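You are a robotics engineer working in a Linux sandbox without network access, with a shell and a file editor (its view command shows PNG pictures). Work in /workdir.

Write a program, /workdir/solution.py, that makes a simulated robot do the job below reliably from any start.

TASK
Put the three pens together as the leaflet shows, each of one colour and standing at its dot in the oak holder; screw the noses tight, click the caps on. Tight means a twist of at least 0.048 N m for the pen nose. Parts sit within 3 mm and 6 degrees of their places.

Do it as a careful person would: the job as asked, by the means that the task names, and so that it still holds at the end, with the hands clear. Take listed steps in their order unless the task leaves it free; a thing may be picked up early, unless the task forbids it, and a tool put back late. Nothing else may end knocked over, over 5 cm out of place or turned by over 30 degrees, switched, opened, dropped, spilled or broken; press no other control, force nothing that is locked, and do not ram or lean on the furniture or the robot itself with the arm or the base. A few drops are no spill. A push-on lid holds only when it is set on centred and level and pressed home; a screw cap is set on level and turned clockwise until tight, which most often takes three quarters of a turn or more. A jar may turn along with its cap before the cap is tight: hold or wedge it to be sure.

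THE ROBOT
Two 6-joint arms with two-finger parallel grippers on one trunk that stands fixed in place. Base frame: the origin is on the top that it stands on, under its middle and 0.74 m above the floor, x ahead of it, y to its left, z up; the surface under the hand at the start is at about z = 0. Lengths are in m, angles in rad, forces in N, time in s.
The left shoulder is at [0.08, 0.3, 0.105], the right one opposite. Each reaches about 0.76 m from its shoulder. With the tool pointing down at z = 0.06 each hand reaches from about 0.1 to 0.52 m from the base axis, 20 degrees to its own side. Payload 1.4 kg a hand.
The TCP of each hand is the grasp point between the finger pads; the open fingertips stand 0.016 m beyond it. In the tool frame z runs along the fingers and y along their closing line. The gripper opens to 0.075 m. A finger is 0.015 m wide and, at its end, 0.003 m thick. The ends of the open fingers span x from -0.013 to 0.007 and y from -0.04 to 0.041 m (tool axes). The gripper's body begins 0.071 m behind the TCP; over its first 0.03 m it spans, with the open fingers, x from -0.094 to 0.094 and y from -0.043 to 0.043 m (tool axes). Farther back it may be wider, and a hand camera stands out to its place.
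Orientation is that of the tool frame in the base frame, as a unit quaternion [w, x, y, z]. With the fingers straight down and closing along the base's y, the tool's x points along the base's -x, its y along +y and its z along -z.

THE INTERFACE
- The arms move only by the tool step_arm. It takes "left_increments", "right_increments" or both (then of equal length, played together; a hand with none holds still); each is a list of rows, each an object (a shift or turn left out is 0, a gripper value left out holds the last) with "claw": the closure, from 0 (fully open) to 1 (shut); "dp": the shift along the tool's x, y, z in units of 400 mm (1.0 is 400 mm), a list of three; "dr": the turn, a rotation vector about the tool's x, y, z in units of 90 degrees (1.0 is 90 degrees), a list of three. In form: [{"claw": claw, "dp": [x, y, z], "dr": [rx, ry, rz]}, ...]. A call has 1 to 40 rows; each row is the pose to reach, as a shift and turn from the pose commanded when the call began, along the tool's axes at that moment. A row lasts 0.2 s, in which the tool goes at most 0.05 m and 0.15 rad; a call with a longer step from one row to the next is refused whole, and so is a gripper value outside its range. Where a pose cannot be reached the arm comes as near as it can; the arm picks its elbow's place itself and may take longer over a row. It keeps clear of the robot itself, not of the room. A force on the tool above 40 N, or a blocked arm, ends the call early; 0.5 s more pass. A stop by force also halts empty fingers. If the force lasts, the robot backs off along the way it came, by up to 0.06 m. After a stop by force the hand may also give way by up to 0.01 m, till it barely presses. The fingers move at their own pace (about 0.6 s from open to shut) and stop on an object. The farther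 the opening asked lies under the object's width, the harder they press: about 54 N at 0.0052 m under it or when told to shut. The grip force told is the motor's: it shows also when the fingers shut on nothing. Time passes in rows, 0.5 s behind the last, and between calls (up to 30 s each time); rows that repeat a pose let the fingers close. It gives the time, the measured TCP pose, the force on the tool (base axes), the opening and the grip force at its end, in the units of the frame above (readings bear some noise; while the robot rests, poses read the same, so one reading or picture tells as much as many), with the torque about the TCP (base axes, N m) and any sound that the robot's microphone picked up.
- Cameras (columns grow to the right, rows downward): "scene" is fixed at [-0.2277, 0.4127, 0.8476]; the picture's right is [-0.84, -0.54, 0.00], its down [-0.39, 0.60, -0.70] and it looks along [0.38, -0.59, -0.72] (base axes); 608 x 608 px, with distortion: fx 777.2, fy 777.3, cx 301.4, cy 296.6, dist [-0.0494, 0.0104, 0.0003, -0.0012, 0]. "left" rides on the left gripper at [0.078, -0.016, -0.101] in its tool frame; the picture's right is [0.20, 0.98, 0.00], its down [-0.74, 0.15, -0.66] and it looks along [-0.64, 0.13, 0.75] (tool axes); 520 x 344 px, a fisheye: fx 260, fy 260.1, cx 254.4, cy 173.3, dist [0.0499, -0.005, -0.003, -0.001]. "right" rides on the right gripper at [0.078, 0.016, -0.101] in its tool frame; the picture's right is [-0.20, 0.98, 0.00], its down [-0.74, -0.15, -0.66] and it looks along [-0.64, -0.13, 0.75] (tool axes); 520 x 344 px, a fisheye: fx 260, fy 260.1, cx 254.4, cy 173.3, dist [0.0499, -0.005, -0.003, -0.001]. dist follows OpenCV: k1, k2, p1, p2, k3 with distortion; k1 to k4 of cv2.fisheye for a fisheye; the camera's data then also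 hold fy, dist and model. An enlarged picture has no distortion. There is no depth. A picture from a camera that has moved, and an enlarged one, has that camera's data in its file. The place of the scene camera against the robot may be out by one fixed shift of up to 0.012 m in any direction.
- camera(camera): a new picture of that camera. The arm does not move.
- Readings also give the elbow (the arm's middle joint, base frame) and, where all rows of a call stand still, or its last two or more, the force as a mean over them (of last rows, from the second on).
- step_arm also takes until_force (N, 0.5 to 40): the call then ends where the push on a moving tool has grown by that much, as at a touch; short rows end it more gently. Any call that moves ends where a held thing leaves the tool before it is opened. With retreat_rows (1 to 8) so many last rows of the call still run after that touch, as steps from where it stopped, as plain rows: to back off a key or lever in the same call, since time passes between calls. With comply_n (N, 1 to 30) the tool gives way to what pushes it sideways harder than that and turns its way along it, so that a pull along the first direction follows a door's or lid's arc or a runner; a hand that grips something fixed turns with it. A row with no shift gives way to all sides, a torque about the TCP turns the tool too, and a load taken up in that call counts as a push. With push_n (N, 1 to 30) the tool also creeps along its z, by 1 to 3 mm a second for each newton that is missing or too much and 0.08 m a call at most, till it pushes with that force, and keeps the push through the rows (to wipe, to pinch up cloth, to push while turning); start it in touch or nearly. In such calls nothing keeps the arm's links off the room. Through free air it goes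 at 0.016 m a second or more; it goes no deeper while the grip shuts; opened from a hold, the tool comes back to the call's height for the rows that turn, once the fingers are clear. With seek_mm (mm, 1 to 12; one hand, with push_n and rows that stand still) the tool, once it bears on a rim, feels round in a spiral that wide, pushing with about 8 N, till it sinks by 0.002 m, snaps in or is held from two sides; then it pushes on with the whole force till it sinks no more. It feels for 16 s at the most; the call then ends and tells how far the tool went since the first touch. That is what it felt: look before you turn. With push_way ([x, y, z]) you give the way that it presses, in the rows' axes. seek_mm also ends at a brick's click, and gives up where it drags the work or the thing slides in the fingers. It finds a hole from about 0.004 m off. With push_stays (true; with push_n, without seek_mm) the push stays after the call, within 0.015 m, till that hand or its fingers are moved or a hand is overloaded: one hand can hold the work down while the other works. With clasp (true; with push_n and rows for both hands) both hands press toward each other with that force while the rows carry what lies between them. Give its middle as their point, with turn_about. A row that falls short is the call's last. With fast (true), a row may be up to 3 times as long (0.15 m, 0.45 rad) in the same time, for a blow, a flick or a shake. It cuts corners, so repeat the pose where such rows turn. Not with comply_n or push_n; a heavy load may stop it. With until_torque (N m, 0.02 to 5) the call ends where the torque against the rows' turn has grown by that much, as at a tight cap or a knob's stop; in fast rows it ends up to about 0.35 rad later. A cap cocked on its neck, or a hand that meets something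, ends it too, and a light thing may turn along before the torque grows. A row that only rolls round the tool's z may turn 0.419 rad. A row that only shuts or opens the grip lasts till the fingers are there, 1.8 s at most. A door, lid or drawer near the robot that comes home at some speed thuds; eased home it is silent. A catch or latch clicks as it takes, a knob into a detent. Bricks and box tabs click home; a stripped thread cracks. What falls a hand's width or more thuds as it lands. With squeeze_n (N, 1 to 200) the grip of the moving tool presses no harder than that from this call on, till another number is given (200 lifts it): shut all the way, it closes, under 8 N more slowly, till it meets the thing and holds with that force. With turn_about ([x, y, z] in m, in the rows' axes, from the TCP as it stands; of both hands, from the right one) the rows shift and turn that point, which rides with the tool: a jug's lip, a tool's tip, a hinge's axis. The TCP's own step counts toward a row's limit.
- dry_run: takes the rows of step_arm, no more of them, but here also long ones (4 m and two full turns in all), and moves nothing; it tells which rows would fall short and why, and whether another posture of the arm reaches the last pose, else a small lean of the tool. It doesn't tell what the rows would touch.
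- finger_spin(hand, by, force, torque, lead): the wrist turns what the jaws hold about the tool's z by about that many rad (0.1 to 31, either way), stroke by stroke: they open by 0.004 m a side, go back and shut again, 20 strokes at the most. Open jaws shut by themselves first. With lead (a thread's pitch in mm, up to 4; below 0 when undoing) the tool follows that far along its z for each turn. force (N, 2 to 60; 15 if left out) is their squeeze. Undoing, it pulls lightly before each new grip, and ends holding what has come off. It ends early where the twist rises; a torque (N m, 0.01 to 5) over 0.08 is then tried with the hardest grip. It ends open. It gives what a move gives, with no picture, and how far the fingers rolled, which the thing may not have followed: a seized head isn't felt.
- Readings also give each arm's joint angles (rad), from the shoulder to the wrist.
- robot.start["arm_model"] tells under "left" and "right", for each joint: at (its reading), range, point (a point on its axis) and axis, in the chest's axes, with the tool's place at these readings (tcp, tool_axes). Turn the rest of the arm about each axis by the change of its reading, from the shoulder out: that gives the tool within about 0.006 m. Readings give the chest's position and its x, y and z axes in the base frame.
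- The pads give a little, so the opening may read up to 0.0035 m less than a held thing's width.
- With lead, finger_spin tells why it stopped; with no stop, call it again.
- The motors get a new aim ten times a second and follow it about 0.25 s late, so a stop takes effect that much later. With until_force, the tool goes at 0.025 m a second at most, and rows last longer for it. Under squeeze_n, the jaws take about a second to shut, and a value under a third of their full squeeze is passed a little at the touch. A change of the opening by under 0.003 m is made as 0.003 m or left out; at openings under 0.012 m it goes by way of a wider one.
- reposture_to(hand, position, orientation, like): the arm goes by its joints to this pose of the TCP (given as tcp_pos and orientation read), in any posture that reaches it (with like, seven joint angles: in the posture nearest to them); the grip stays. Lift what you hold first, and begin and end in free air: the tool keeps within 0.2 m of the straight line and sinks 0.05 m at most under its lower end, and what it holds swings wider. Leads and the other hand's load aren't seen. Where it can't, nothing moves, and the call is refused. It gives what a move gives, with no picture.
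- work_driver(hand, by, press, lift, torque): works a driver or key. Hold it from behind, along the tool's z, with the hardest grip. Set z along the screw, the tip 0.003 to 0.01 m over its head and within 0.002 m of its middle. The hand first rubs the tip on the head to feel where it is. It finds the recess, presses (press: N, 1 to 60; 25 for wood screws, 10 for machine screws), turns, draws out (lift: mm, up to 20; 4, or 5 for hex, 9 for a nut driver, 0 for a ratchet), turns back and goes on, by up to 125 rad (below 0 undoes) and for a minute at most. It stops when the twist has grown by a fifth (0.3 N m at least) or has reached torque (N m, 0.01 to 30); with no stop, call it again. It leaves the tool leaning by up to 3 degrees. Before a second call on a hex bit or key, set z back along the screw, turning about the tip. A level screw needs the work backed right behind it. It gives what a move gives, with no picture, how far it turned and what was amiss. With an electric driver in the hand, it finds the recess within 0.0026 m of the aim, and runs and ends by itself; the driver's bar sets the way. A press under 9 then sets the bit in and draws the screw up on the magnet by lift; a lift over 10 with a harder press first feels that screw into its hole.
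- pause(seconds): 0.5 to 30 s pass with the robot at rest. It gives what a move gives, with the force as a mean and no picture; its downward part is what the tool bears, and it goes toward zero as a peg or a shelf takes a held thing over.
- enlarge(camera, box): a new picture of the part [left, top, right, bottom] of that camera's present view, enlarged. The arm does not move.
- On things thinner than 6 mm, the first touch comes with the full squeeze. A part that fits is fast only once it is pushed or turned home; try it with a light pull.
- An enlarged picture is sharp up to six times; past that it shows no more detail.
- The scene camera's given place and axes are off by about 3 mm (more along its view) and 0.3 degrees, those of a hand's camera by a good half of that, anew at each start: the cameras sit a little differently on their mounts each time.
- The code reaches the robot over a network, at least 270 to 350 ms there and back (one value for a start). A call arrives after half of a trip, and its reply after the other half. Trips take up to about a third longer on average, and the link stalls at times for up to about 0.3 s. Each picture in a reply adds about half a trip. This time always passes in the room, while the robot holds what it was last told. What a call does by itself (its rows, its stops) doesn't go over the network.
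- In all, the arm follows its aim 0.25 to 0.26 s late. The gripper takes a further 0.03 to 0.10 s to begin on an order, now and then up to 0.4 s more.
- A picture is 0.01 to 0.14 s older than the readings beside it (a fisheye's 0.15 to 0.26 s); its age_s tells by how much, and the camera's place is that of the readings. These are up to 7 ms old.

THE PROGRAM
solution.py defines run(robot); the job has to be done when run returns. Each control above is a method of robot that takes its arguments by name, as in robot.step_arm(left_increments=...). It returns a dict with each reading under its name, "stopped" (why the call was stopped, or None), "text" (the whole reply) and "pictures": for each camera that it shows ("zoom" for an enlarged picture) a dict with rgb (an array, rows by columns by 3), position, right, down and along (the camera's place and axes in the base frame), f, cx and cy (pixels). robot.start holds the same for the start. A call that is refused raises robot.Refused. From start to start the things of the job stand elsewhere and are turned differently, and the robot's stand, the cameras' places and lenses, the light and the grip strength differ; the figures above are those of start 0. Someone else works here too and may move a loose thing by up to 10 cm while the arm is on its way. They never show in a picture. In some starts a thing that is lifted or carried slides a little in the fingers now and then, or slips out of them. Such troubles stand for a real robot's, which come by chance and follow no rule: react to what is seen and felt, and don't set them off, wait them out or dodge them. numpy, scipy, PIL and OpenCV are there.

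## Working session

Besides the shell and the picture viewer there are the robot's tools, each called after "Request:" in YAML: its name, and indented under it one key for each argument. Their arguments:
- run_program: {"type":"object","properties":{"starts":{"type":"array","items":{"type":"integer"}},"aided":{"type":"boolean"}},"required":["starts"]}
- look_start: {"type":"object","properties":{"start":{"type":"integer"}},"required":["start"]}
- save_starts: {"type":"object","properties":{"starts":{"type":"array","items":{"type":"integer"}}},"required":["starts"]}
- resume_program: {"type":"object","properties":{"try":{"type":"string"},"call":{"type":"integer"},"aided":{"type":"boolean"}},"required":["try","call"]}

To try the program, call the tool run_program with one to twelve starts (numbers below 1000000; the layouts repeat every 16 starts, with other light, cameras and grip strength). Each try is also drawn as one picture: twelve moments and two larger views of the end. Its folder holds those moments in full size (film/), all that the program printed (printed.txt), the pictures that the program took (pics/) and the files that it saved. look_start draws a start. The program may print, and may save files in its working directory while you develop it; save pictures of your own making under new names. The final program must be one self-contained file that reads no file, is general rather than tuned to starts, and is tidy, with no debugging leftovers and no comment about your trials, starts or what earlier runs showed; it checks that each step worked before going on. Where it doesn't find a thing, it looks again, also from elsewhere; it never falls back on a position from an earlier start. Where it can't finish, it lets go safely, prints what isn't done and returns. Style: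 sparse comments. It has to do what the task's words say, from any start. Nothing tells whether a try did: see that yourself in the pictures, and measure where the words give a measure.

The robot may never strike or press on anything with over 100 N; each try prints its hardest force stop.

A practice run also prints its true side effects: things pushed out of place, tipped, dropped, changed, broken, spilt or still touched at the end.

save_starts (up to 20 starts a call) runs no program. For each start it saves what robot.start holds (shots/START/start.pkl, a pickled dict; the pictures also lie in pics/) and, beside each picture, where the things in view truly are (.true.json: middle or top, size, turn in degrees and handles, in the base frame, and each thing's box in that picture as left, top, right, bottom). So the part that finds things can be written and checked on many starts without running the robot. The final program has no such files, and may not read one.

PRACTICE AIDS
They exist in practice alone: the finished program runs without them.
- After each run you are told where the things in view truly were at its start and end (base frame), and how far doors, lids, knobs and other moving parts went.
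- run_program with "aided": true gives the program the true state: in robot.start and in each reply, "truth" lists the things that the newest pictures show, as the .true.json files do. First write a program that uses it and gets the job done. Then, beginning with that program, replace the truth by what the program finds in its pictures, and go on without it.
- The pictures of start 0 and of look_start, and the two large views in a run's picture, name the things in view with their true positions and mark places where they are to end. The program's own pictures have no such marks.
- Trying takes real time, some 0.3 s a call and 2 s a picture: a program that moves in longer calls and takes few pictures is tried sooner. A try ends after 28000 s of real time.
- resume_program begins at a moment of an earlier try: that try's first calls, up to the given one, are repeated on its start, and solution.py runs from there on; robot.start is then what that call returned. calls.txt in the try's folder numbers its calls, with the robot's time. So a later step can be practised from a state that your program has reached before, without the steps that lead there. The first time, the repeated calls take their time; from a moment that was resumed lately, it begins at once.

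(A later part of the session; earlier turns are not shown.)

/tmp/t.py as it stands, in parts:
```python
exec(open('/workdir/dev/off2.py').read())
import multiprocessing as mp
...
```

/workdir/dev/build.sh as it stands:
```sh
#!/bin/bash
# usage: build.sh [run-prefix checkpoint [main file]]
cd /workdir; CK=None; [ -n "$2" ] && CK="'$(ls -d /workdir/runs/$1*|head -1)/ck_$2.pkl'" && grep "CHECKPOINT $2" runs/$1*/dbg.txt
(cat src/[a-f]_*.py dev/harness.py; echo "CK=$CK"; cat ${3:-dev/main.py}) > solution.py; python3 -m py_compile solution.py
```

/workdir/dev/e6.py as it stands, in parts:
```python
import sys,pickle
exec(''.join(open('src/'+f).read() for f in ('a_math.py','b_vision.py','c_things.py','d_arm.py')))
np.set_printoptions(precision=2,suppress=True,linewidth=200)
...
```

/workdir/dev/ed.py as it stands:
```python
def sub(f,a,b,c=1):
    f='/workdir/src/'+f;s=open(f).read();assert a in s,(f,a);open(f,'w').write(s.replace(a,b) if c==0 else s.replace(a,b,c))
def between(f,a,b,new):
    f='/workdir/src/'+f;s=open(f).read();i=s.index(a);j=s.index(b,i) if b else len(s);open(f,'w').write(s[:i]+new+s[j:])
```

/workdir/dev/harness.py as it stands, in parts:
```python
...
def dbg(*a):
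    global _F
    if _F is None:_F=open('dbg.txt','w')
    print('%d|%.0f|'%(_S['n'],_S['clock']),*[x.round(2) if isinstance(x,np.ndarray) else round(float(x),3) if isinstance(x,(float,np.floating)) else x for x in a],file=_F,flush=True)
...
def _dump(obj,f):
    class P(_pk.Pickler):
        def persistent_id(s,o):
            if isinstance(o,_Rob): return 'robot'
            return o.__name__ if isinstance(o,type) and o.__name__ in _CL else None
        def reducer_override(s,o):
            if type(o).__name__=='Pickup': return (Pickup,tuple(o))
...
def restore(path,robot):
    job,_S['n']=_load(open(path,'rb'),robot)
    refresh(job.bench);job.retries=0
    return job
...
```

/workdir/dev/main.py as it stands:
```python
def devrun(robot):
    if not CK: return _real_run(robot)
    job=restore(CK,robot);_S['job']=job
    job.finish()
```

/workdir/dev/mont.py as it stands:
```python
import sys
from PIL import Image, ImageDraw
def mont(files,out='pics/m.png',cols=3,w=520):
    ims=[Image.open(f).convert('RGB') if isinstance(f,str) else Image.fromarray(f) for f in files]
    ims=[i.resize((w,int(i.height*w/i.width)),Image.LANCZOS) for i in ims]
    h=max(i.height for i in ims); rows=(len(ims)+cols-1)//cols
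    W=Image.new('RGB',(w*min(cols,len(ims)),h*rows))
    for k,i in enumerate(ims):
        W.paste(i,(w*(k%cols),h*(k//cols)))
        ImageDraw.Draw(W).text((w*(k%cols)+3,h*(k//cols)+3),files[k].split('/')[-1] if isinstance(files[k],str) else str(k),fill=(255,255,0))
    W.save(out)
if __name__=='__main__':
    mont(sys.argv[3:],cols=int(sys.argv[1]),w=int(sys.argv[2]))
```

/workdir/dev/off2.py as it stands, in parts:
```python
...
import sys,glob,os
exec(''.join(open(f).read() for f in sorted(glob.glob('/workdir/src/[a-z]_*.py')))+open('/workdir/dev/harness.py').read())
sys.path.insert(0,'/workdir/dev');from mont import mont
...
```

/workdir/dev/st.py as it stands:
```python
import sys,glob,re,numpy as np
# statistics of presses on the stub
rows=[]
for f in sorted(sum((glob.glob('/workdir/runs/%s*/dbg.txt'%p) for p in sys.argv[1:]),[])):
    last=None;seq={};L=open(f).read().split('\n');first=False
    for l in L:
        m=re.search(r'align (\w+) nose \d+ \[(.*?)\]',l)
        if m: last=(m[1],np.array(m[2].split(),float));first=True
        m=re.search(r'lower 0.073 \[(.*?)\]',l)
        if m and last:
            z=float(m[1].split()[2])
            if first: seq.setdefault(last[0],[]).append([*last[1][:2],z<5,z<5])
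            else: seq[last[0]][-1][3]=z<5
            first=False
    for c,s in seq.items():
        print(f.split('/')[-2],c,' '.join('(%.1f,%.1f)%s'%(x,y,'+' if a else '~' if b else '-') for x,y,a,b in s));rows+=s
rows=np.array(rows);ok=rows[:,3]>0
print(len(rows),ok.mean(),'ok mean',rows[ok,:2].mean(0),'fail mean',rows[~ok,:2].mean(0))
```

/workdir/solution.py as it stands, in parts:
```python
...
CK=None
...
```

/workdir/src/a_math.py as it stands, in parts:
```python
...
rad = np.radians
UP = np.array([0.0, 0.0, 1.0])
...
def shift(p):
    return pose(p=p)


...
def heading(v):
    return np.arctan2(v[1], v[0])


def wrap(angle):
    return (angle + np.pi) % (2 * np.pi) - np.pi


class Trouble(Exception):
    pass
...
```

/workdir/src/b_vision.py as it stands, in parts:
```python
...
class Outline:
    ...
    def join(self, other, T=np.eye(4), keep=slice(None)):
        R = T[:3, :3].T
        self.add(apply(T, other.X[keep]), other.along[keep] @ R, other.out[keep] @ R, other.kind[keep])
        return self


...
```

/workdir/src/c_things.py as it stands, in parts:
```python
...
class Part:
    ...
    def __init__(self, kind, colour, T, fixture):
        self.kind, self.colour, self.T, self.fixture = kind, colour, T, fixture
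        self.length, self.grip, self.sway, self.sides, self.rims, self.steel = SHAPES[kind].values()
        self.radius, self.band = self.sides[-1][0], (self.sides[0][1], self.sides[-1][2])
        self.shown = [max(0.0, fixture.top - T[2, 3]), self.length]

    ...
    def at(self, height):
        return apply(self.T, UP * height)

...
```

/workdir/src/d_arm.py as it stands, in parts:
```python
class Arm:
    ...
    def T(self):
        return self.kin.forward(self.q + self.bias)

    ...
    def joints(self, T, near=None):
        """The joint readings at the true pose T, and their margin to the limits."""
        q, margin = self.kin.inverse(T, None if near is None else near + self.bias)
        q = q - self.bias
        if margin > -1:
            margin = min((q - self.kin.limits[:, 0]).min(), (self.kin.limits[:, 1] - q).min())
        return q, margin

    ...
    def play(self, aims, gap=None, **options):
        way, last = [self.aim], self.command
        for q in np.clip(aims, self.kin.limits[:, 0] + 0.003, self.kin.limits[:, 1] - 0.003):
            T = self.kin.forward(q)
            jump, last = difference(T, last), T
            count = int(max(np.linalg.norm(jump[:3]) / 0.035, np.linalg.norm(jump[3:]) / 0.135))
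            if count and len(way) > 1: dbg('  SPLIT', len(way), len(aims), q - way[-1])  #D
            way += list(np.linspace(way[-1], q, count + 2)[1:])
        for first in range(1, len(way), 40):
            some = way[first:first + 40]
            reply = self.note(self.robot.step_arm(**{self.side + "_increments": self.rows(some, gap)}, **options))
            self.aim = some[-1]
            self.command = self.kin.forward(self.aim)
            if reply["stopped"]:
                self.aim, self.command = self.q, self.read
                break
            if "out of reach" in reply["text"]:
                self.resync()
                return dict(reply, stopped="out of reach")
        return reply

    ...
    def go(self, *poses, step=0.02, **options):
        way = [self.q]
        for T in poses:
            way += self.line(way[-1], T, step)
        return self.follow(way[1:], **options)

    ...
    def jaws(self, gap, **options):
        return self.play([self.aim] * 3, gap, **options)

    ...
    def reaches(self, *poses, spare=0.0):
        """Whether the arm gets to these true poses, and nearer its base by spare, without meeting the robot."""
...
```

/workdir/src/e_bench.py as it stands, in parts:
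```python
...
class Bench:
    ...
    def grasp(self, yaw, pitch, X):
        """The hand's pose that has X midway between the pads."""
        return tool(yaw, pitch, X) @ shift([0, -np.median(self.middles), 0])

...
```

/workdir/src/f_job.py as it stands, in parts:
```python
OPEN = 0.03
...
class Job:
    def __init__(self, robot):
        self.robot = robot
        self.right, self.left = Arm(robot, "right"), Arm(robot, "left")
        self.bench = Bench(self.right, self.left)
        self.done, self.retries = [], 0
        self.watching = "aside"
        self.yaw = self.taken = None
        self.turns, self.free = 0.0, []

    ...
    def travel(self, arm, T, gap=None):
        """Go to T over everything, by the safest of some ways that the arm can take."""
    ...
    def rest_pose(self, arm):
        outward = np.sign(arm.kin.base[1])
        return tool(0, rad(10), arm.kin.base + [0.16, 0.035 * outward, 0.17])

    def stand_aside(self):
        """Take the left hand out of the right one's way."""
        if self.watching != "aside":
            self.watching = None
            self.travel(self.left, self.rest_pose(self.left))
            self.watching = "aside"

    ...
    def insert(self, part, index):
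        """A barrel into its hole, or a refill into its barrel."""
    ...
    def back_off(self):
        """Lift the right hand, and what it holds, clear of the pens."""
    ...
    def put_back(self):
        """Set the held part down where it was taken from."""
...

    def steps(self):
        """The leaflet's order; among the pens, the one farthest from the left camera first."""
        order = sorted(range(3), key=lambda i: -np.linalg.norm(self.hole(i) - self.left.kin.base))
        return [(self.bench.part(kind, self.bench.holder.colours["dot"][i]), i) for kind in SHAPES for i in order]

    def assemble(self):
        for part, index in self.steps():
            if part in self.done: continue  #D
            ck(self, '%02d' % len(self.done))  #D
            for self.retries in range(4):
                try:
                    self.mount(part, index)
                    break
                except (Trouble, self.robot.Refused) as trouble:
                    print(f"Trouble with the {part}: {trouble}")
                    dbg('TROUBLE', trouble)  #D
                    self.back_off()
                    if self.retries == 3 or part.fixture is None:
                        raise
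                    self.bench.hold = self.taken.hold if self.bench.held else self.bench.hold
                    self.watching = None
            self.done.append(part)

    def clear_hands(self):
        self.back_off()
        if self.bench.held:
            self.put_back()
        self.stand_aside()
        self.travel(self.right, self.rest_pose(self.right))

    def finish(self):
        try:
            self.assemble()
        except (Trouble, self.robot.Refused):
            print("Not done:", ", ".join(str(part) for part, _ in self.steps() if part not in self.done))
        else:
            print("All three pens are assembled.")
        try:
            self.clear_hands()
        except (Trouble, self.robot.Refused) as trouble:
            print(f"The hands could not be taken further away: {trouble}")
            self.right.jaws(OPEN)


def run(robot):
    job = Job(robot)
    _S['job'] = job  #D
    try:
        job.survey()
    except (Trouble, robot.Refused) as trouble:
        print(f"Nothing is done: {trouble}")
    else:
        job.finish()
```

```bash
cd /workdir; cat > dev/marg.py <<'E'
import sys,glob,re,numpy as np,collections
D=collections.defaultdict(list)
for f in sorted(sum((glob.glob('/workdir/runs/%s*/dbg.txt'%p) for p in sys.argv[1:]),[])):
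    run=f.split('/')[-2][9:];L=open(f).read().split('\n')
    for i,l in enumerate(L):
        w=run+':'+l.split('|')[0]
        m=re.search(r'sight (\w+) (\w+) (\w+) (\S+) (\d+)',l)
        if m: D['sight',m[1],m[3]].append((float(m[4]),w))
        m=re.search(r'  band (\d+) (\S+)',l)
        if m: D['band',].append((float(m[2]),w))
        m=re.search(r'look (\w+) (holder|barrel rack|cap rack) \w+ (\S+) (\d+)',l)
        if m:
            a=re.search(r'AGAIN (\S+) (\d+)',L[i+1]);D['look',m[1],m[2]].append((float(a[1] if a else m[3]),w));D['count',m[1],m[2]].append((float(a[2] if a else m[4]),w))
        m=re.search(r'CHECK \w+ (\w+) \[(.*?)\]',l)
        if m: o=np.abs(np.array(m[2].split(),float));D['-side',m[1]].append((-o[0],w));D['-up',m[1]].append((-o[1],w))
        m=re.search(r'stroke (\S+) press (\S+) twist \S+ gain (\S+) depth \S+ (\S+)',l)
        if m and float(m[4])>0: D['gain',].append((float(m[3]),w));D['-turns',].append((-float(m[1]),w))
        m=re.search(r'travel (\w+) .* cost (\S+)',l)
        if m: D['-travel',m[1]].append((-float(m[2]),w))
        m=re.search(r'choice (\w+) (\S+)',l)
        if m: D['-choice',m[1]].append((-float(m[2]),w))
        if re.search('TROUBLE|EXC|stopped|force|out of reach|crack|thud',l): print(run,l[:170])
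for k in sorted(D):
    a=sorted(D[k]);print(*k,len(a),'med %.2f'%a[len(a)//2][0],*['%.2f@%s'%x for x in a[:3]])
E
python3 dev/marg.py 051; python3 dev/st.py 051 | awk '{printf "%s ", NF-2} END{print $0}'; grep -c SPLIT runs/051*/dbg.txt | cut -d: -f2 | xargs; grep -h SPLIT runs/051*/dbg.txt | head -5
```

```text
30 918|1603|   <step_arm> ['stopped in row 1 (right hand): the force on the tool passed its limit at 40 N (the readings are from after the']
-choice left 96 med -0.22 -0.28@28:1171 -0.28@29:1189 -0.28@30:1181
-choice right 192 med -0.00 -0.54@35:1052 -0.52@31:996 -0.45@29:1135
-side barrel 24 med -0.71 -1.69@30:139 -1.59@34:186 -1.55@35:110
-side cap 24 med -1.89 -2.84@30:1165 -2.62@33:955 -2.56@34:1009
-side nose 24 med -1.16 -1.95@34:920 -1.93@30:1082 -1.80@33:715
-side refill 24 med -1.33 -2.34@32:344 -2.18@32:233 -2.17@30:311
-travel left 144 med -0.02 -0.04@31:68 -0.04@31:225 -0.03@31:197
-travel right 200 med -0.03 -0.28@35:822 -0.20@30:853 -0.19@31:789
-turns 60 med -4.33 -5.67@30:1077 -5.33@30:1063 -5.33@30:824
-up barrel 24 med -0.16 -0.64@34:186 -0.57@31:67 -0.54@31:170
-up cap 24 med -0.49 -0.97@32:1470 -0.97@34:963 -0.75@35:1044
-up nose 24 med -0.33 -0.55@32:858 -0.54@34:511 -0.53@30:1082
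-up refill 24 med -0.18 -0.45@28:308 -0.41@29:278 -0.40@32:291
band 266 med 0.34 0.22@33:192 0.23@31:216 0.23@35:209
count left holder 583 med 192.00 148.00@33:255 158.00@31:315 158.00@35:245
count right barrel rack 240 med 184.00 104.00@28:324 104.00@29:293 104.00@32:307
count right cap rack 240 med 230.00 68.00@31:1048 69.00@29:1187 69.00@30:1179
count right holder 819 med 177.00 61.00@29:192 61.00@32:208 62.00@28:221
gain 60 med 0.08 0.03@35:967 0.04@30:770 0.05@30:1010
look left holder 583 med 0.97 0.79@33:255 0.80@31:315 0.80@31:323
look right barrel rack 240 med 0.97 0.73@34:79 0.74@32:73 0.74@32:78
look right cap rack 240 med 0.74 0.53@33:723 0.55@34:730 0.56@33:727
look right holder 819 med 0.98 0.80@35:99 0.80@32:93 0.81@33:104
sight left barrel 313 med 0.92 0.64@28:236 0.66@28:231 0.68@29:214
sight left cap 73 med 0.83 0.57@30:1165 0.65@28:1156 0.67@35:1127
sight left nose 271 med 0.89 0.69@35:445 0.70@35:364 0.70@35:377
sight left refill 145 med 0.99 0.87@31:254 0.88@31:797 0.92@31:309
sight right barrel 289 med 0.89 0.51@33:96 0.64@34:52 0.65@34:47
sight right cap 49 med 0.82 0.67@31:1068 0.69@32:1450 0.70@35:1119
sight right nose 247 med 0.81 0.48@32:1244 0.48@32:500 0.52@32:891
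sight right refill 121 med 0.93 0.60@32:891 0.64@32:371 0.73@34:556
1 2 1 1 12 1 1 2 1 6 1 1 4 1 18 1 2 1 1 1 1 6 1 1 8 68 0.35294117647058826 ok mean [-0.04875     0.11083333] fail mean [-0.05113636 -0.04454545]
0 0 0 0 0 0 0 0
```

```bash
cd /workdir; python3 dev/st.py 051 | awk 'NF>7' | cut -c1-260; grep -H "PERTURB .* nose" runs/051*/dbg.txt | cut -c10-90; sed -n '/^91[0-9]|/p' runs/051_start30/dbg.txt | cut -c1-150; python3 dev/mont.py 2 780 $(ls runs/051_start3[34]/ov_*lost.jpg | head -2)
```

```text
051_start29 red (0.2,-0.2)- (-0.3,0.1)- (-0.0,-0.9)- (0.0,0.1)- (-0.8,-0.3)- (0.7,-0.5)- (-0.5,0.2)- (-0.5,-0.3)- (0.5,0.1)- (-0.1,-0.2)- (-0.3,-0.5)- (-0.1,0.7)+
051_start31 green (-0.1,0.3)- (-0.1,-0.3)- (-0.3,-0.3)- (0.3,0.8)- (-0.7,-0.2)- (0.1,-0.1)+
051_start32 blue (-0.0,0.3)- (0.2,-0.1)- (0.1,-0.2)- (0.2,0.4)- (-0.1,-0.3)- (0.1,-0.3)- (-0.3,0.8)- (-0.0,-0.8)- (0.1,0.5)- (-0.5,-0.1)- (0.1,-0.2)- (-0.0,0.3)- (-0.2,-0.1)- (0.4,-0.0)- (0.1,0.7)- (0.0,-0.5)- (0.1,0.2)- (-0.7,-0.1)+
051_start35 green (-0.3,-0.1)- (-0.0,-0.1)- (0.1,-0.2)- (0.3,0.6)- (-0.5,-0.3)- (0.3,-0.0)+
68 0.35294117647058826 ok mean [-0.04875     0.11083333] fail mean [-0.05113636 -0.04454545]
start28/dbg.txt:380|599| PERTURB green nose [-1.49  3.21  3.93]
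start29/dbg.txt:333|529| PERTURB green nose [-1.49  3.21  3.93]
start30/dbg.txt:592|1001| PERTURB red nose [ 2.08 -1.12 -4.58]
start31/dbg.txt:337|538| PERTURB green nose [ 2.42 -1.51 -4.43]
start31/dbg.txt:600|984| PERTURB red nose [-2.54  3.64  2.57]
start31/dbg.txt:783|1346| PERTURB blue nose [1.15 2.17 2.8 ]
start32/dbg.txt:358|617| PERTURB green nose [-1.28 -1.47 -2.73]
start32/dbg.txt:872|1592| PERTURB blue nose [-0.19 -3.59 -4.04]
start33/dbg.txt:728|1322| PERTURB blue nose [ 2.09 -2.59 -4.96]
start34/dbg.txt:542|930| PERTURB red nose [ 2.08 -1.12 -4.58]
start35/dbg.txt:318|510| PERTURB green nose [ 2.42 -1.51 -4.43]
start35/dbg.txt:624|1036| PERTURB red nose [-2.54  3.64  2.57]
start35/dbg.txt:816|1406| PERTURB blue nose [1.15 2.17 2.8 ]
910|1583|     settled 1 [ 0.12 -0.72  0.  ]
912|1591|    felt [13.6] [0.11] 19.467
913|1592| stroke 0.333 press 13.6 twist 0.11 gain 0.11 depth 0.018 0.0
916|1599|   look right holder False 0.979 93 [ 0.54  0.15 -0.01  0.08 -0.15 -0.05]
917|1602|     settled 1 [-0.35 -0.56 -0.4 ]
918|1603|   <step_arm> ['stopped in row 1 (right hand): the force on the tool passed its limit at 40 N (the readings are from after the']
919|1609|    felt [16.9] [0.09] 28.134
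```

View /workdir/pics/m.png

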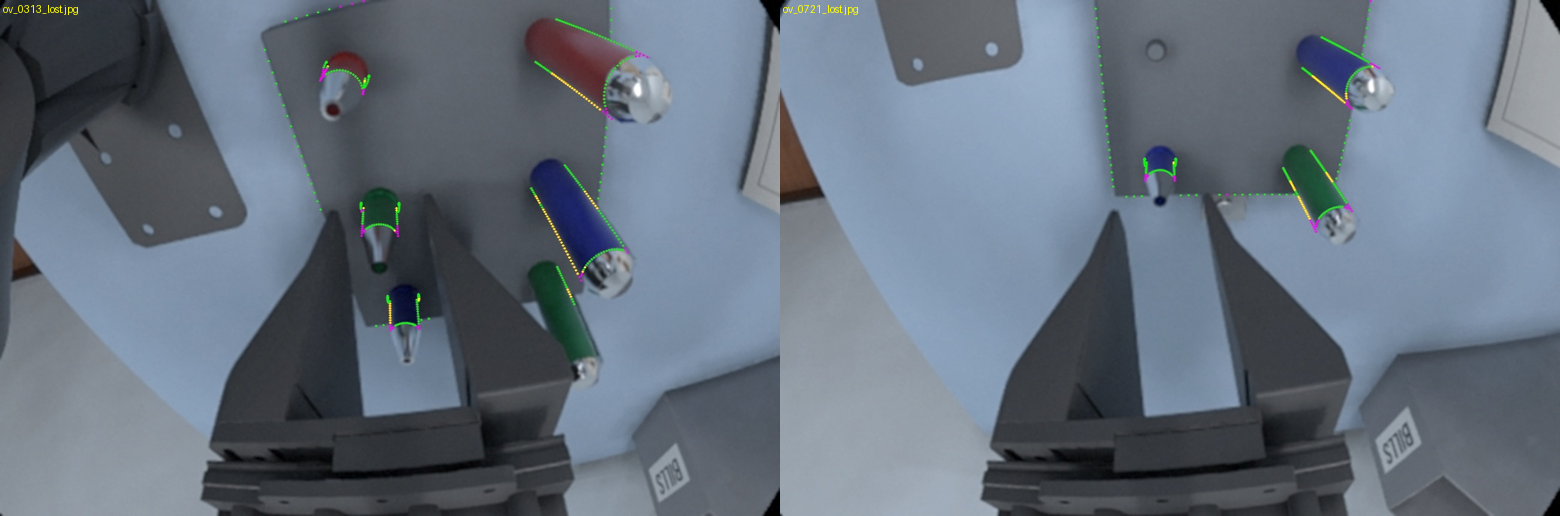

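```bash
cd /workdir; cat > /tmp/e.py <<'E'
import sys; sys.path.insert(0,'/workdir/dev')
from ed import *
sub('c_things.py','max(0.0, fixture.top - T[2, 3])','max(0.0, round(fixture.top - T[2, 3], 6))')
sub('a_math.py','''def wrap(angle):
    return (angle + np.pi) % (2 * np.pi) - np.pi


''','')
sub('f_job.py','''    def steps(self):''','''    def set_down(self):
        """Lower the held part until it meets something, and let go."""
        arm, bench = self.right, self.bench
        arm.go(shift(-UP * bench.held.at(0)[2]) @ arm.T, step=0.003, until_force=15)
        bench.held = None
        self.back_off()

    def steps(self):''')
between('f_job.py','    def clear_hands','\n\ndef run','''    def clear_hands(self):
        self.back_off()
        if self.bench.held:
            with contextlib.suppress(*self.setbacks):
                self.put_back()
        if self.bench.held:
            self.set_down()
        self.stand_aside()
        self.travel(self.right, self.rest_pose(self.right))

    def finish(self):
        try:
            self.assemble()
        except self.setbacks:
            print("Not done:", ", ".join(str(part) for part, _ in self.steps() if part not in self.done))
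        else:
            print("All three pens are assembled.")
        try:
            self.clear_hands()
        except self.setbacks as trouble:
            print(f"The hands could not be taken further away: {trouble}")
            self.right.jaws(OPEN)
''')
sub('f_job.py','except (Trouble, self.robot.Refused) as trouble','except self.setbacks as trouble')
sub('f_job.py','except (Trouble, robot.Refused) as trouble','except job.setbacks as trouble')
sub('f_job.py','''        self.robot = robot
        self.right''','''        self.setbacks = Trouble, robot.Refused
        self.right''')
sub('d_arm.py',"            if count and len(way) > 1: dbg('  SPLIT', len(way), len(aims), q - way[-1])  #D\n","            if count and len(way) > 1: dbg('  SPLIT', len(way), len(aims), q - way[-1])  #D\n")
E
python3 /tmp/e.py; grep -n "wrap(\|self.robot" src/f_job.py src/e_bench.py; python3 - <<'E'
s=open('/workdir/dev/harness.py').read()
s=s.replace("job.retries=0","job.retries=0;job.setbacks=(Trouble,robot.Refused)")
s=s.replace("            if isinstance(o,_Rob): return 'robot'\n","            if isinstance(o,_Rob): return 'robot'\n            if isinstance(o,type) and issubclass(o,Exception): return 'Trouble'\n")
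open('/workdir/dev/harness.py','w').write(s)
E
dev/build.sh; python3 /tmp/t.py >/dev/null 2>&1; echo $?
```

```text
0
```

Request:
run_program:
  starts: [40,41,42,43,44,45,46,47,52,53,54,55]

```text
start 40: the program ran to its end; ended at 1828 s after 1056 calls; force stops 0; side effects: none; picture: runs/052_start40/film.png
truly, at the start (base frame, m): pen barrel middle [0.217, 0.075, 0.043], turned -90.0 degrees; pen refill middle [0.153, 0.025, 0.057], turned -90.0 degrees; pen barrel middle [0.217, 0.025, 0.043], turned -90.0 degrees; pen refill middle [0.153, 0.075, 0.057], turned -90.0 degrees; pen barrel middle [0.217, 0.125, 0.043], turned -90.0 degrees; pen refill middle [0.153, 0.125, 0.057], turned -90.0 degrees; pen nose middle [0.153, -0.445, 0.03], turned -90.0 degrees; pen cap middle [0.218, -0.395, 0.042], turned -90.0 degrees; pen nose middle [0.153, -0.345, 0.03], turned -90.0 degrees; pen cap middle [0.218, -0.345, 0.042], turned -90.0 degrees; pen nose middle [0.153, -0.395, 0.03], turned -90.0 degrees; pen cap middle [0.218, -0.445, 0.042], turned -90.0 degrees; magazine file middle [0.475, -0.68, 0.155], turned -92.0 degrees; leaflet middle [0.439, -0.223, 0.133], turned -85.0 degrees
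truly, at the end (base frame, m): pen barrel middle [0.193, -0.095, 0.044], turned 108.0 degrees; pen barrel middle [0.193, -0.16, 0.044], turned -170.0 degrees; pen barrel middle [0.193, -0.225, 0.044], turned -22.0 degrees; pen nose middle [0.193, -0.095, 0.09], turned -142.0 degrees; pen cap middle [0.194, -0.095, 0.105], turned -90.0 degrees; pen nose middle [0.193, -0.16, 0.09], turned -80.0 degrees; pen cap middle [0.194, -0.16, 0.105], turned -86.0 degrees; pen nose middle [0.193, -0.225, 0.09], turned -143.0 degrees; pen cap middle [0.194, -0.225, 0.105], turned -89.0 degrees; leaflet middle [0.439, -0.223, 0.133], turned -85.0 degrees; magazine file middle [0.475, -0.68, 0.155], turned -92.0 degrees
All three pens are assembled.

start 41: the program ran to its end; ended at 1937 s after 1114 calls; force stops 0; side effects: none; picture: runs/052_start41/film.png
truly, at the start (base frame, m): pen barrel middle [0.217, 0.075, 0.043], turned -90.0 degrees; pen refill middle [0.153, 0.025, 0.057], turned -90.0 degrees; pen barrel middle [0.217, 0.025, 0.043], turned -90.0 degrees; pen refill middle [0.153, 0.075, 0.057], turned -90.0 degrees; pen barrel middle [0.217, 0.125, 0.043], turned -90.0 degrees; pen refill middle [0.153, 0.125, 0.057], turned -90.0 degrees; pen nose middle [0.153, -0.445, 0.03], turned -90.0 degrees; pen cap middle [0.218, -0.395, 0.042], turned -90.0 degrees; pen nose middle [0.153, -0.345, 0.03], turned -90.0 degrees; pen cap middle [0.218, -0.345, 0.042], turned -90.0 degrees; pen nose middle [0.153, -0.395, 0.03], turned -90.0 degrees; pen cap middle [0.218, -0.445, 0.042], turned -90.0 degrees; leaflet middle [0.475, -0.056, 0.133], turned -97.0 degrees; magazine file middle [0.475, -0.68, 0.155], turned -92.0 degrees
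truly, at the end (base frame, m): pen barrel middle [0.193, -0.095, 0.044], turned 69.0 degrees; pen barrel middle [0.193, -0.16, 0.044], turned 166.0 degrees; pen barrel middle [0.193, -0.225, 0.044], turned 15.0 degrees; pen nose middle [0.193, -0.095, 0.09], turned 174.0 degrees; pen cap middle [0.194, -0.095, 0.105], turned -90.0 degrees; pen nose middle [0.193, -0.16, 0.09], turned -99.0 degrees; pen cap middle [0.194, -0.16, 0.105], turned -88.0 degrees; pen nose middle [0.193, -0.225, 0.09], turned -114.0 degrees; pen cap middle [0.194, -0.225, 0.105], turned -90.0 degrees; leaflet middle [0.475, -0.056, 0.133], turned -97.0 degrees
All three pens are assembled.

start 42: the program ran to its end; ended at 2172 s after 1187 calls; force stops 0; side effects: none; picture: runs/052_start42/film.png
truly, at the start (base frame, m): pen barrel middle [0.217, 0.075, 0.043], turned -90.0 degrees; pen refill middle [0.153, 0.025, 0.057], turned -90.0 degrees; pen barrel middle [0.217, 0.025, 0.043], turned -90.0 degrees; pen refill middle [0.153, 0.075, 0.057], turned -90.0 degrees; pen barrel middle [0.217, 0.125, 0.043], turned -90.0 degrees; pen refill middle [0.153, 0.125, 0.057], turned -90.0 degrees; pen nose middle [0.153, -0.445, 0.03], turned -90.0 degrees; pen cap middle [0.218, -0.395, 0.042], turned -90.0 degrees; pen nose middle [0.153, -0.345, 0.03], turned -90.0 degrees; pen cap middle [0.218, -0.345, 0.042], turned -90.0 degrees; pen nose middle [0.153, -0.395, 0.03], turned -90.0 degrees; pen cap middle [0.218, -0.445, 0.042], turned -90.0 degrees; magazine file middle [0.475, -0.68, 0.155], turned -92.0 degrees; leaflet middle [0.351, -0.049, 0.133], turned -86.0 degrees
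truly, at the end (base frame, m): pen barrel middle [0.193, -0.095, 0.044], turned -22.0 degrees; pen barrel middle [0.193, -0.16, 0.044], turned 1.0 degrees; pen barrel middle [0.194, -0.224, 0.044], turned -71.0 degrees; pen nose middle [0.193, -0.095, 0.09], turned 88.0 degrees; pen cap middle [0.194, -0.095, 0.105], turned -90.0 degrees; pen nose middle [0.193, -0.16, 0.09], turned 92.0 degrees; pen cap middle [0.194, -0.16, 0.105], turned -89.0 degrees; pen nose middle [0.194, -0.224, 0.09], turned 166.0 degrees; pen cap middle [0.194, -0.224, 0.105], turned -90.0 degrees; leaflet middle [0.351, -0.049, 0.133], turned -86.0 degrees
All three pens are assembled.

start 43: the program ran to its end; ended at 1890 s after 1060 calls; force stops 0; side effects: none; picture: runs/052_start43/film.png
truly, at the start (base frame, m): pen barrel middle [0.217, 0.075, 0.043], turned -90.0 degrees; pen refill middle [0.153, 0.025, 0.057], turned -90.0 degrees; pen barrel middle [0.217, 0.025, 0.043], turned -90.0 degrees; pen refill middle [0.153, 0.075, 0.057], turned -90.0 degrees; pen barrel middle [0.217, 0.125, 0.043], turned -90.0 degrees; pen refill middle [0.153, 0.125, 0.057], turned -90.0 degrees; pen nose middle [0.153, -0.445, 0.03], turned -90.0 degrees; pen cap middle [0.218, -0.395, 0.042], turned -90.0 degrees; pen nose middle [0.153, -0.345, 0.03], turned -90.0 degrees; pen cap middle [0.218, -0.345, 0.042], turned -90.0 degrees; pen nose middle [0.153, -0.395, 0.03], turned -90.0 degrees; pen cap middle [0.218, -0.445, 0.042], turned -90.0 degrees; magazine file middle [0.475, -0.68, 0.155], turned -92.0 degrees; leaflet middle [0.441, -0.272, 0.133], turned -94.0 degrees
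truly, at the end (base frame, m): pen barrel middle [0.193, -0.095, 0.044], turned -73.0 degrees; pen barrel middle [0.193, -0.16, 0.044], turned 112.0 degrees; pen barrel middle [0.193, -0.225, 0.044], turned -112.0 degrees; pen nose middle [0.193, -0.095, 0.09], turned 66.0 degrees; pen cap middle [0.194, -0.095, 0.105], turned -90.0 degrees; pen nose middle [0.193, -0.16, 0.09], turned -146.0 degrees; pen cap middle [0.194, -0.16, 0.105], turned -88.0 degrees; pen nose middle [0.193, -0.225, 0.09], turned 119.0 degrees; pen cap middle [0.194, -0.225, 0.105], turned -90.0 degrees; leaflet middle [0.441, -0.272, 0.133], turned -94.0 degrees
All three pens are assembled.

start 44: the simulator could not run this start; take another

start 45: the program ran to its end; ended at 1891 s after 1064 calls; force stops 0; side effects: none; picture: runs/052_start45/film.png
truly, at the start (base frame, m): pen barrel middle [0.217, 0.075, 0.043], turned -90.0 degrees; pen refill middle [0.153, 0.025, 0.057], turned -90.0 degrees; pen barrel middle [0.217, 0.025, 0.043], turned -90.0 degrees; pen refill middle [0.153, 0.075, 0.057], turned -90.0 degrees; pen barrel middle [0.217, 0.125, 0.043], turned -90.0 degrees; pen refill middle [0.153, 0.125, 0.057], turned -90.0 degrees; pen nose middle [0.153, -0.445, 0.03], turned -90.0 degrees; pen cap middle [0.218, -0.395, 0.042], turned -90.0 degrees; pen nose middle [0.153, -0.345, 0.03], turned -90.0 degrees; pen cap middle [0.218, -0.345, 0.042], turned -90.0 degrees; pen nose middle [0.153, -0.395, 0.03], turned -90.0 degrees; pen cap middle [0.218, -0.445, 0.042], turned -90.0 degrees; magazine file middle [0.475, -0.68, 0.155], turned -92.0 degrees; leaflet middle [0.458, -0.135, 0.133], turned -86.0 degrees
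truly, at the end (base frame, m): pen barrel middle [0.193, -0.095, 0.044], turned 165.0 degrees; pen barrel middle [0.193, -0.16, 0.044], turned 142.0 degrees; pen barrel middle [0.193, -0.225, 0.044], turned 38.0 degrees; pen nose middle [0.193, -0.095, 0.09], turned -108.0 degrees; pen cap middle [0.194, -0.095, 0.105], turned -90.0 degrees; pen nose middle [0.193, -0.16, 0.09], turned -128.0 degrees; pen cap middle [0.194, -0.16, 0.105], turned -89.0 degrees; pen nose middle [0.193, -0.225, 0.09], turned -90.0 degrees; pen cap middle [0.194, -0.225, 0.105], turned -90.0 degrees; leaflet middle [0.458, -0.135, 0.133], turned -86.0 degrees
All three pens are assembled.

start 46: the program ran to its end; ended at 2187 s after 1189 calls; force stops 0; side effects: none; picture: runs/052_start46/film.png
truly, at the start (base frame, m): pen barrel middle [0.217, 0.075, 0.043], turned -90.0 degrees; pen refill middle [0.153, 0.025, 0.057], turned -90.0 degrees; pen barrel middle [0.217, 0.025, 0.043], turned -90.0 degrees; pen refill middle [0.153, 0.075, 0.057], turned -90.0 degrees; pen barrel middle [0.217, 0.125, 0.043], turned -90.0 degrees; pen refill middle [0.153, 0.125, 0.057], turned -90.0 degrees; pen nose middle [0.153, -0.445, 0.03], turned -90.0 degrees; pen cap middle [0.218, -0.395, 0.042], turned -90.0 degrees; pen nose middle [0.153, -0.345, 0.03], turned -90.0 degrees; pen cap middle [0.218, -0.345, 0.042], turned -90.0 degrees; pen nose middle [0.153, -0.395, 0.03], turned -90.0 degrees; pen cap middle [0.218, -0.445, 0.042], turned -90.0 degrees; leaflet middle [0.381, -0.283, 0.133], turned -96.0 degrees; magazine file middle [0.475, -0.68, 0.155], turned -92.0 degrees
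truly, at the end (base frame, m): pen barrel middle [0.193, -0.094, 0.044], turned 73.0 degrees; pen barrel middle [0.193, -0.16, 0.044], turned -87.0 degrees; pen barrel middle [0.193, -0.225, 0.044], turned -107.0 degrees; pen nose middle [0.193, -0.094, 0.09], turned -138.0 degrees; pen cap middle [0.194, -0.094, 0.105], turned -90.0 degrees; pen nose middle [0.193, -0.16, 0.09], turned 3.0 degrees; pen cap middle [0.194, -0.16, 0.105], turned -90.0 degrees; pen nose middle [0.193, -0.225, 0.09], turned 117.0 degrees; pen cap middle [0.194, -0.225, 0.105], turned -90.0 degrees; leaflet middle [0.381, -0.283, 0.133], turned -96.0 degrees; magazine file middle [0.475, -0.68, 0.155], turned -92.0 degrees
All three pens are assembled.

start 47: the program ran to its end; ended at 1034 s after 899 calls; force stops 0; side effects: none; picture: runs/052_start47/film.png
truly, at the start (base frame, m): pen barrel middle [0.217, 0.075, 0.043], turned -90.0 degrees; pen refill middle [0.153, 0.025, 0.057], turned -90.0 degrees; pen barrel middle [0.217, 0.025, 0.043], turned -90.0 degrees; pen refill middle [0.153, 0.075, 0.057], turned -90.0 degrees; pen barrel middle [0.217, 0.125, 0.043], turned -90.0 degrees; pen refill middle [0.153, 0.125, 0.057], turned -90.0 degrees; pen nose middle [0.153, -0.445, 0.03], turned -90.0 degrees; pen cap middle [0.218, -0.395, 0.042], turned -90.0 degrees; pen nose middle [0.153, -0.345, 0.03], turned -90.0 degrees; pen cap middle [0.218, -0.345, 0.042], turned -90.0 degrees; pen nose middle [0.153, -0.395, 0.03], turned -90.0 degrees; pen cap middle [0.218, -0.445, 0.042], turned -90.0 degrees; magazine file middle [0.475, -0.68, 0.155], turned -92.0 degrees; leaflet middle [0.476, -0.234, 0.133], turned -87.0 degrees
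truly, at the end (base frame, m): pen barrel middle [0.193, -0.095, 0.044], turned -90.0 degrees; pen refill middle [0.193, -0.095, 0.062], turned -110.0 degrees; pen barrel middle [0.193, -0.16, 0.044], turned -90.0 degrees; pen refill middle [0.193, -0.16, 0.062], turned -158.0 degrees; pen barrel middle [0.193, -0.225, 0.044], turned -18.0 degrees; pen refill middle [0.193, -0.225, 0.062], turned 15.0 degrees; pen nose middle [0.153, -0.445, 0.03], turned -90.0 degrees; pen cap middle [0.218, -0.395, 0.042], turned -90.0 degrees; pen nose middle [0.153, -0.345, 0.03], turned -90.0 degrees; pen cap middle [0.218, -0.345, 0.042], turned -90.0 degrees; pen nose middle [0.193, -0.225, 0.09], turned -142.0 degrees; pen cap middle [0.218, -0.445, 0.042], turned -90.0 degrees; leaflet middle [0.476, -0.234, 0.133], turned -87.0 degrees
Trouble with the red nose: the right arm cannot reach that place
Trouble with the red nose: the right arm cannot reach that place
Trouble with the red nose: the right arm cannot reach that place
Trouble with the red nose: the right arm cannot reach that place
Not done: red nose, blue nose, green cap, red cap, blue cap

start 52: the program ran to its end; ended at 1227 s after 735 calls; force stops 0; side effects: none; picture: runs/052_start52/film.png
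truly, at the start (base frame, m): pen barrel middle [0.217, 0.075, 0.043], turned -90.0 degrees; pen refill middle [0.153, 0.025, 0.057], turned -90.0 degrees; pen barrel middle [0.217, 0.025, 0.043], turned -90.0 degrees; pen refill middle [0.153, 0.075, 0.057], turned -90.0 degrees; pen barrel middle [0.217, 0.125, 0.043], turned -90.0 degrees; pen refill middle [0.153, 0.125, 0.057], turned -90.0 degrees; pen nose middle [0.153, -0.445, 0.03], turned -90.0 degrees; pen cap middle [0.218, -0.395, 0.042], turned -90.0 degrees; pen nose middle [0.153, -0.345, 0.03], turned -90.0 degrees; pen cap middle [0.218, -0.345, 0.042], turned -90.0 degrees; pen nose middle [0.153, -0.395, 0.03], turned -90.0 degrees; pen cap middle [0.218, -0.445, 0.042], turned -90.0 degrees; magazine file middle [0.475, -0.68, 0.155], turned -92.0 degrees; leaflet middle [0.428, -0.13, 0.133], turned -107.0 degrees
truly, at the end (base frame, m): pen barrel middle [0.193, -0.095, 0.044], turned -90.0 degrees; pen refill middle [0.193, -0.095, 0.062], turned -110.0 degrees; pen barrel middle [0.193, -0.16, 0.044], turned -105.0 degrees; pen refill middle [0.193, -0.159, 0.062], turned -174.0 degrees; pen barrel middle [0.193, -0.225, 0.044], turned -17.0 degrees; pen refill middle [0.194, -0.225, 0.062], turned 16.0 degrees; pen nose middle [0.153, -0.445, 0.03], turned -90.0 degrees; pen cap middle [0.218, -0.395, 0.042], turned -90.0 degrees; pen nose middle [0.193, -0.16, 0.093], turned -58.0 degrees; pen cap middle [0.218, -0.345, 0.042], turned -90.0 degrees; pen nose middle [0.193, -0.225, 0.09], turned -145.0 degrees; pen cap middle [0.218, -0.445, 0.042], turned -90.0 degrees; leaflet middle [0.428, -0.13, 0.133], turned -107.0 degrees
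Trouble with the green nose: the fingers did not close on the green nose
Trouble with the red nose: the fingers did not close on the red nose
Trouble with the red nose: the fingers did not close on the red nose
Trouble with the red nose: the fingers did not close on the red nose
Trouble with the red nose: the fingers did not close on the red nose
Not done: red nose, blue nose, green cap, red cap, blue cap

start 53: the program ran to its end; ended at 1887 s after 1058 calls; force stops 0; side effects: none; picture: runs/052_start53/film.png
truly, at the start (base frame, m): pen barrel middle [0.217, 0.075, 0.043], turned -90.0 degrees; pen refill middle [0.153, 0.025, 0.057], turned -90.0 degrees; pen barrel middle [0.217, 0.025, 0.043], turned -90.0 degrees; pen refill middle [0.153, 0.075, 0.057], turned -90.0 degrees; pen barrel middle [0.217, 0.125, 0.043], turned -90.0 degrees; pen refill middle [0.153, 0.125, 0.057], turned -90.0 degrees; pen nose middle [0.153, -0.445, 0.03], turned -90.0 degrees; pen cap middle [0.218, -0.395, 0.042], turned -90.0 degrees; pen nose middle [0.153, -0.345, 0.03], turned -90.0 degrees; pen cap middle [0.218, -0.345, 0.042], turned -90.0 degrees; pen nose middle [0.153, -0.395, 0.03], turned -90.0 degrees; pen cap middle [0.218, -0.445, 0.042], turned -90.0 degrees; magazine file middle [0.475, -0.68, 0.155], turned -92.0 degrees; leaflet middle [0.427, -0.257, 0.133], turned -97.0 degrees
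truly, at the end (base frame, m): pen barrel middle [0.193, -0.095, 0.044], turned 68.0 degrees; pen barrel middle [0.193, -0.16, 0.044], turned 153.0 degrees; pen barrel middle [0.193, -0.225, 0.044], turned -112.0 degrees; pen nose middle [0.193, -0.095, 0.09], turned 180.0 degrees; pen cap middle [0.194, -0.095, 0.105], turned -90.0 degrees; pen nose middle [0.193, -0.16, 0.09], turned -102.0 degrees; pen cap middle [0.194, -0.16, 0.105], turned -89.0 degrees; pen nose middle [0.193, -0.225, 0.09], turned 119.0 degrees; pen cap middle [0.193, -0.225, 0.105], turned -90.0 degrees; leaflet middle [0.427, -0.257, 0.133], turned -97.0 degrees
All three pens are assembled.

start 54: the program ran to its end; ended at 2005 s after 1136 calls; force stops 0; side effects: none; picture: runs/052_start54/film.png
truly, at the start (base frame, m): pen barrel middle [0.217, 0.075, 0.043], turned -90.0 degrees; pen refill middle [0.153, 0.025, 0.057], turned -90.0 degrees; pen barrel middle [0.217, 0.025, 0.043], turned -90.0 degrees; pen refill middle [0.153, 0.075, 0.057], turned -90.0 degrees; pen barrel middle [0.217, 0.125, 0.043], turned -90.0 degrees; pen refill middle [0.153, 0.125, 0.057], turned -90.0 degrees; pen nose middle [0.153, -0.445, 0.03], turned -90.0 degrees; pen cap middle [0.218, -0.395, 0.042], turned -90.0 degrees; pen nose middle [0.153, -0.345, 0.03], turned -90.0 degrees; pen cap middle [0.218, -0.345, 0.042], turned -90.0 degrees; pen nose middle [0.153, -0.395, 0.03], turned -90.0 degrees; pen cap middle [0.218, -0.445, 0.042], turned -90.0 degrees; leaflet middle [0.433, -0.062, 0.133], turned -93.0 degrees; magazine file middle [0.475, -0.68, 0.155], turned -92.0 degrees
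truly, at the end (base frame, m): pen barrel middle [0.193, -0.095, 0.044], turned -158.0 degrees; pen barrel middle [0.193, -0.16, 0.044], turned 42.0 degrees; pen barrel middle [0.193, -0.225, 0.044], turned -112.0 degrees; pen nose middle [0.193, -0.095, 0.09], turned -8.0 degrees; pen cap middle [0.194, -0.095, 0.105], turned -90.0 degrees; pen nose middle [0.193, -0.16, 0.09], turned 135.0 degrees; pen cap middle [0.194, -0.16, 0.105], turned -90.0 degrees; pen nose middle [0.193, -0.225, 0.09], turned 118.0 degrees; pen cap middle [0.193, -0.225, 0.105], turned -90.0 degrees; leaflet middle [0.433, -0.062, 0.133], turned -93.0 degrees; magazine file middle [0.475, -0.68, 0.155], turned -92.0 degrees
All three pens are assembled.

start 55: the program ran to its end; ended at 1982 s after 1124 calls; force stops 0; side effects: none; picture: runs/052_start55/film.png
truly, at the start (base frame, m): pen barrel middle [0.217, 0.075, 0.043], turned -90.0 degrees; pen refill middle [0.153, 0.025, 0.057], turned -90.0 degrees; pen barrel middle [0.217, 0.025, 0.043], turned -90.0 degrees; pen refill middle [0.153, 0.075, 0.057], turned -90.0 degrees; pen barrel middle [0.217, 0.125, 0.043], turned -90.0 degrees; pen refill middle [0.153, 0.125, 0.057], turned -90.0 degrees; pen nose middle [0.153, -0.445, 0.03], turned -90.0 degrees; pen cap middle [0.218, -0.395, 0.042], turned -90.0 degrees; pen nose middle [0.153, -0.345, 0.03], turned -90.0 degrees; pen cap middle [0.218, -0.345, 0.042], turned -90.0 degrees; pen nose middle [0.153, -0.395, 0.03], turned -90.0 degrees; pen cap middle [0.218, -0.445, 0.042], turned -90.0 degrees; magazine file middle [0.475, -0.68, 0.155], turned -92.0 degrees; leaflet middle [0.443, -0.219, 0.133], turned -101.0 degrees
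truly, at the end (base frame, m): pen barrel middle [0.193, -0.095, 0.044], turned -96.0 degrees; pen barrel middle [0.193, -0.16, 0.044], turned 68.0 degrees; pen barrel middle [0.193, -0.225, 0.044], turned 23.0 degrees; pen nose middle [0.193, -0.095, 0.09], turned 14.0 degrees; pen cap middle [0.194, -0.095, 0.105], turned -90.0 degrees; pen nose middle [0.193, -0.16, 0.09], turned 178.0 degrees; pen cap middle [0.194, -0.16, 0.105], turned -89.0 degrees; pen nose middle [0.193, -0.225, 0.09], turned -95.0 degrees; pen cap middle [0.194, -0.225, 0.105], turned -90.0 degrees; leaflet middle [0.443, -0.219, 0.133], turned -101.0 degrees; magazine file middle [0.475, -0.68, 0.155], turned -92.0 degrees
All three pens are assembled.
```

```bash
cd /workdir; grep -n "arranged" runs/052_start47/dbg.txt; sed -n '/CHECKPOINT 06/,+5p;/CHECKPOINT 07/,+3p' runs/052_start47/dbg.txt | cut -c1-150; python3 - <<'E'
import pickle,numpy as np,glob
L=pickle.load(open('/workdir/runs/052_start47/log.pkl','rb'))
import collections
d=[(n,r['text'][:230]) for n,name,k,r in L if name=='dry_run']
ck=int([l for l in open('/workdir/runs/052_start47/dbg.txt') if 'CHECKPOINT 07' in l][0].split()[-1])
for n,t in d:
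    if ck<n<ck+9: print(n,t.replace('\n',' '))
for s in glob.glob('/workdir/runs/052_start*/log.pkl'):
    L=pickle.load(open(s,'rb'))
    g=[r['right_finger_gap']*1e3 for n,name,k,r in L if k.get('squeeze_n')==54]
    if g: print(s[-15:-8],len(g),np.percentile(g,[0,10,50,90,100]).round(1))
E
grep -B4 "TROUBLE" runs/052_start52/dbg.txt | cut -c1-140 | head -16;  ls runs/052_start44
```

```text
6:13|25| arranged [-0.02  0.76 -0.11  0.27 -1.13 -0.28] [[ 185.   -156.53    3.38]
326|509| CHECKPOINT 06 call 326
327|509| choice right 0.362 -86.487 [ 141.9  -394.29  103.  ] 0.008
328|509| travel right [ 0.14 -0.39  0.1 ] cost 0.034 34 top 0.169
330|519|   look right cap rack True 0.685 400 [-5.18 -6.92  1.52  0.24 -0.18 -0.68]
332|522|   look right cap rack False 0.692 457 [-0.99  0.5   0.98  0.16  0.04  0.29]
332|522|     settled 0 [-0.49  0.25  1.68]
525|886| CHECKPOINT 07 call 525
615|886| TROUBLE the right arm cannot reach that place
707|920| TROUBLE the right arm cannot reach that place
799|952| TROUBLE the right arm cannot reach that place
526 right hand would fall short: row 1, 2 (row 1: the arm would meet the robot's body; short by 0.04 m and 0.052 rad; no clear posture reaches the last pose from here; it does with the tool turned by [-0.035, 0.524, -0.017] rad about 
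527 right hand would fall short: row 4, 5 (row 4: the arm would meet the robot's body; short by 0.013 m and 0.07 rad; no clear posture reaches the last pose from here; it does with the tool turned by [-0.035, 0.524, -0.017] rad about 
528 right hand would fall short: row 1, 2 (row 1: the arm would meet the robot's body; short by 0.04 m and 0.087 rad; no clear posture reaches the last pose from here; it does with the tool turned by [0.052, 0.524, -0.017] rad about t
529 right hand would fall short: row 4, 5 (row 4: the arm would meet the robot's body; short by 0.014 m and 0.087 rad; no clear posture reaches the last pose from here; it does with the tool turned by [0.052, 0.524, -0.017] rad about 
530 right hand would fall short: row 1, 2 (row 1: the arm would meet the robot's body; short by 0.043 m and 0.14 rad; no clear posture reaches the last pose from here; it does with the tool turned by [0.157, 0.506, -0.017] rad about t
531 right hand would fall short: row 4, 5 (row 4: the arm would meet the robot's body; short by 0.015 m and 0.105 rad; no clear posture reaches the last pose from here; it does with the tool turned by [0.157, 0.506, -0.017] rad about 
532 right hand would fall short: row 1, 2 (row 1: joint 4 at its end (1 is at the shoulder); short by 0.089 m and 0.384 rad; no clear posture reaches the last pose from here)
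533 right hand would fall short: row 4, 5 (row 4: the arm would meet the robot's body; short by 0.014 m and 0.122 rad; no clear posture reaches the last pose from here)
start46 48 [10.9 10.9 10.9 10.9 11.2]
start45 39 [10.9 10.9 10.9 10.9 12.6]
start53 41 [10.9 10.9 10.9 10.9 10.9]
start40 42 [10.6 10.6 11.  11.  12.5]
start55 43 [10.6 10.9 10.9 10.9 10.9]
start47 15 [10.9 10.9 10.9 11.2 11.2]
start43 42 [10.9 10.9 10.9 10.9 10.9]
start41 42 [10.8 10.8 11.  11.  12.6]
start42 44 [10.9 10.9 10.9 10.9 10.9]
start54 48 [10.8 10.8 11.1 11.1 11.1]
start52 20 [10.9 10.9 10.9 12.9 12.9]
400|670|    felt [16.1] [0.05] 23.724
401|671| stroke 0.292 press 16.1 twist 0.05 gain 0.05 depth 0.018 0.0
404|678|   look right holder False 0.971 198 [-0.12 -0.13 -0.04 -0.07  0.02  0.13]
404|678|     settled 0 [-0.69 -0.27 -0.97]
405|680| TROUBLE the fingers did not close on the green nose
--
630|1074| range [-29.17  90.84]
631|1081|    felt [12.] [0.06] 25.415
635|1089|   look right holder True 0.975 117 [-0.55 -1.64  0.02 -0.24 -0.03 -0.3 ]
636|1092|     settled 1 [ 0.14 -0.34 -0.05]
637|1093| TROUBLE the fingers did not close on the red nose
--
653|1117|     settled 1 [ 0.5   0.6  -0.97]
661|1117| range [-29.17  90.84]
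664|1126|   look right holder True 0.983 113 [-0.13 -2.13 -1.08  0.16 -0.04 -0.27]
665|1129|     settled 1 [ 1.41  0.2  -0.36]ls: cannot access 'runs/052_start44': No such file or directory
```

```bash
cd /workdir; cat > dev/main_opt.py <<'E'
KEEP=OVERLAYS=False
def devrun(robot):
    job=restore(CK,robot);_S['job']=job
    arm,bench=job.right,job.bench
    part=bench.part('nose','red');rack=part.fixture
    over = max(p.at(p.length)[2] for p in bench.parts if p.fixture is rack) + 0.032 - part.at(part.grip)[2]
    dbg('bias',arm.bias*57.3,part.at(0)*1e3)
    for pitch in (-30,-20,-10,0,10,20):
        out=[]
        for turn in range(-180,180,15):
            G=bench.grasp(heading(rack.T[:3,0])+rad(turn),rad(pitch),part.at(part.grip))
            poses=[shift(UP*over)@G,G]
            risk=bench.risk(arm,poses,OPEN,[part,rack]);m=min(arm.joints(T)[1] for T in poses)
            if risk<1.3 and m>0.03:
                s=-1
                for spare in (0,8,16,24):
                    if not arm.reaches(*poses,spare=spare/1e3): break
                    s=spare
                out.append('%d:r%.1f/m%.2f/s%d'%(turn,risk,m,s))
        dbg(pitch,*out)
E
dev/build.sh 052_start47 07 dev/main_opt.py
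```

```text
525|886| CHECKPOINT 07 call 525
```

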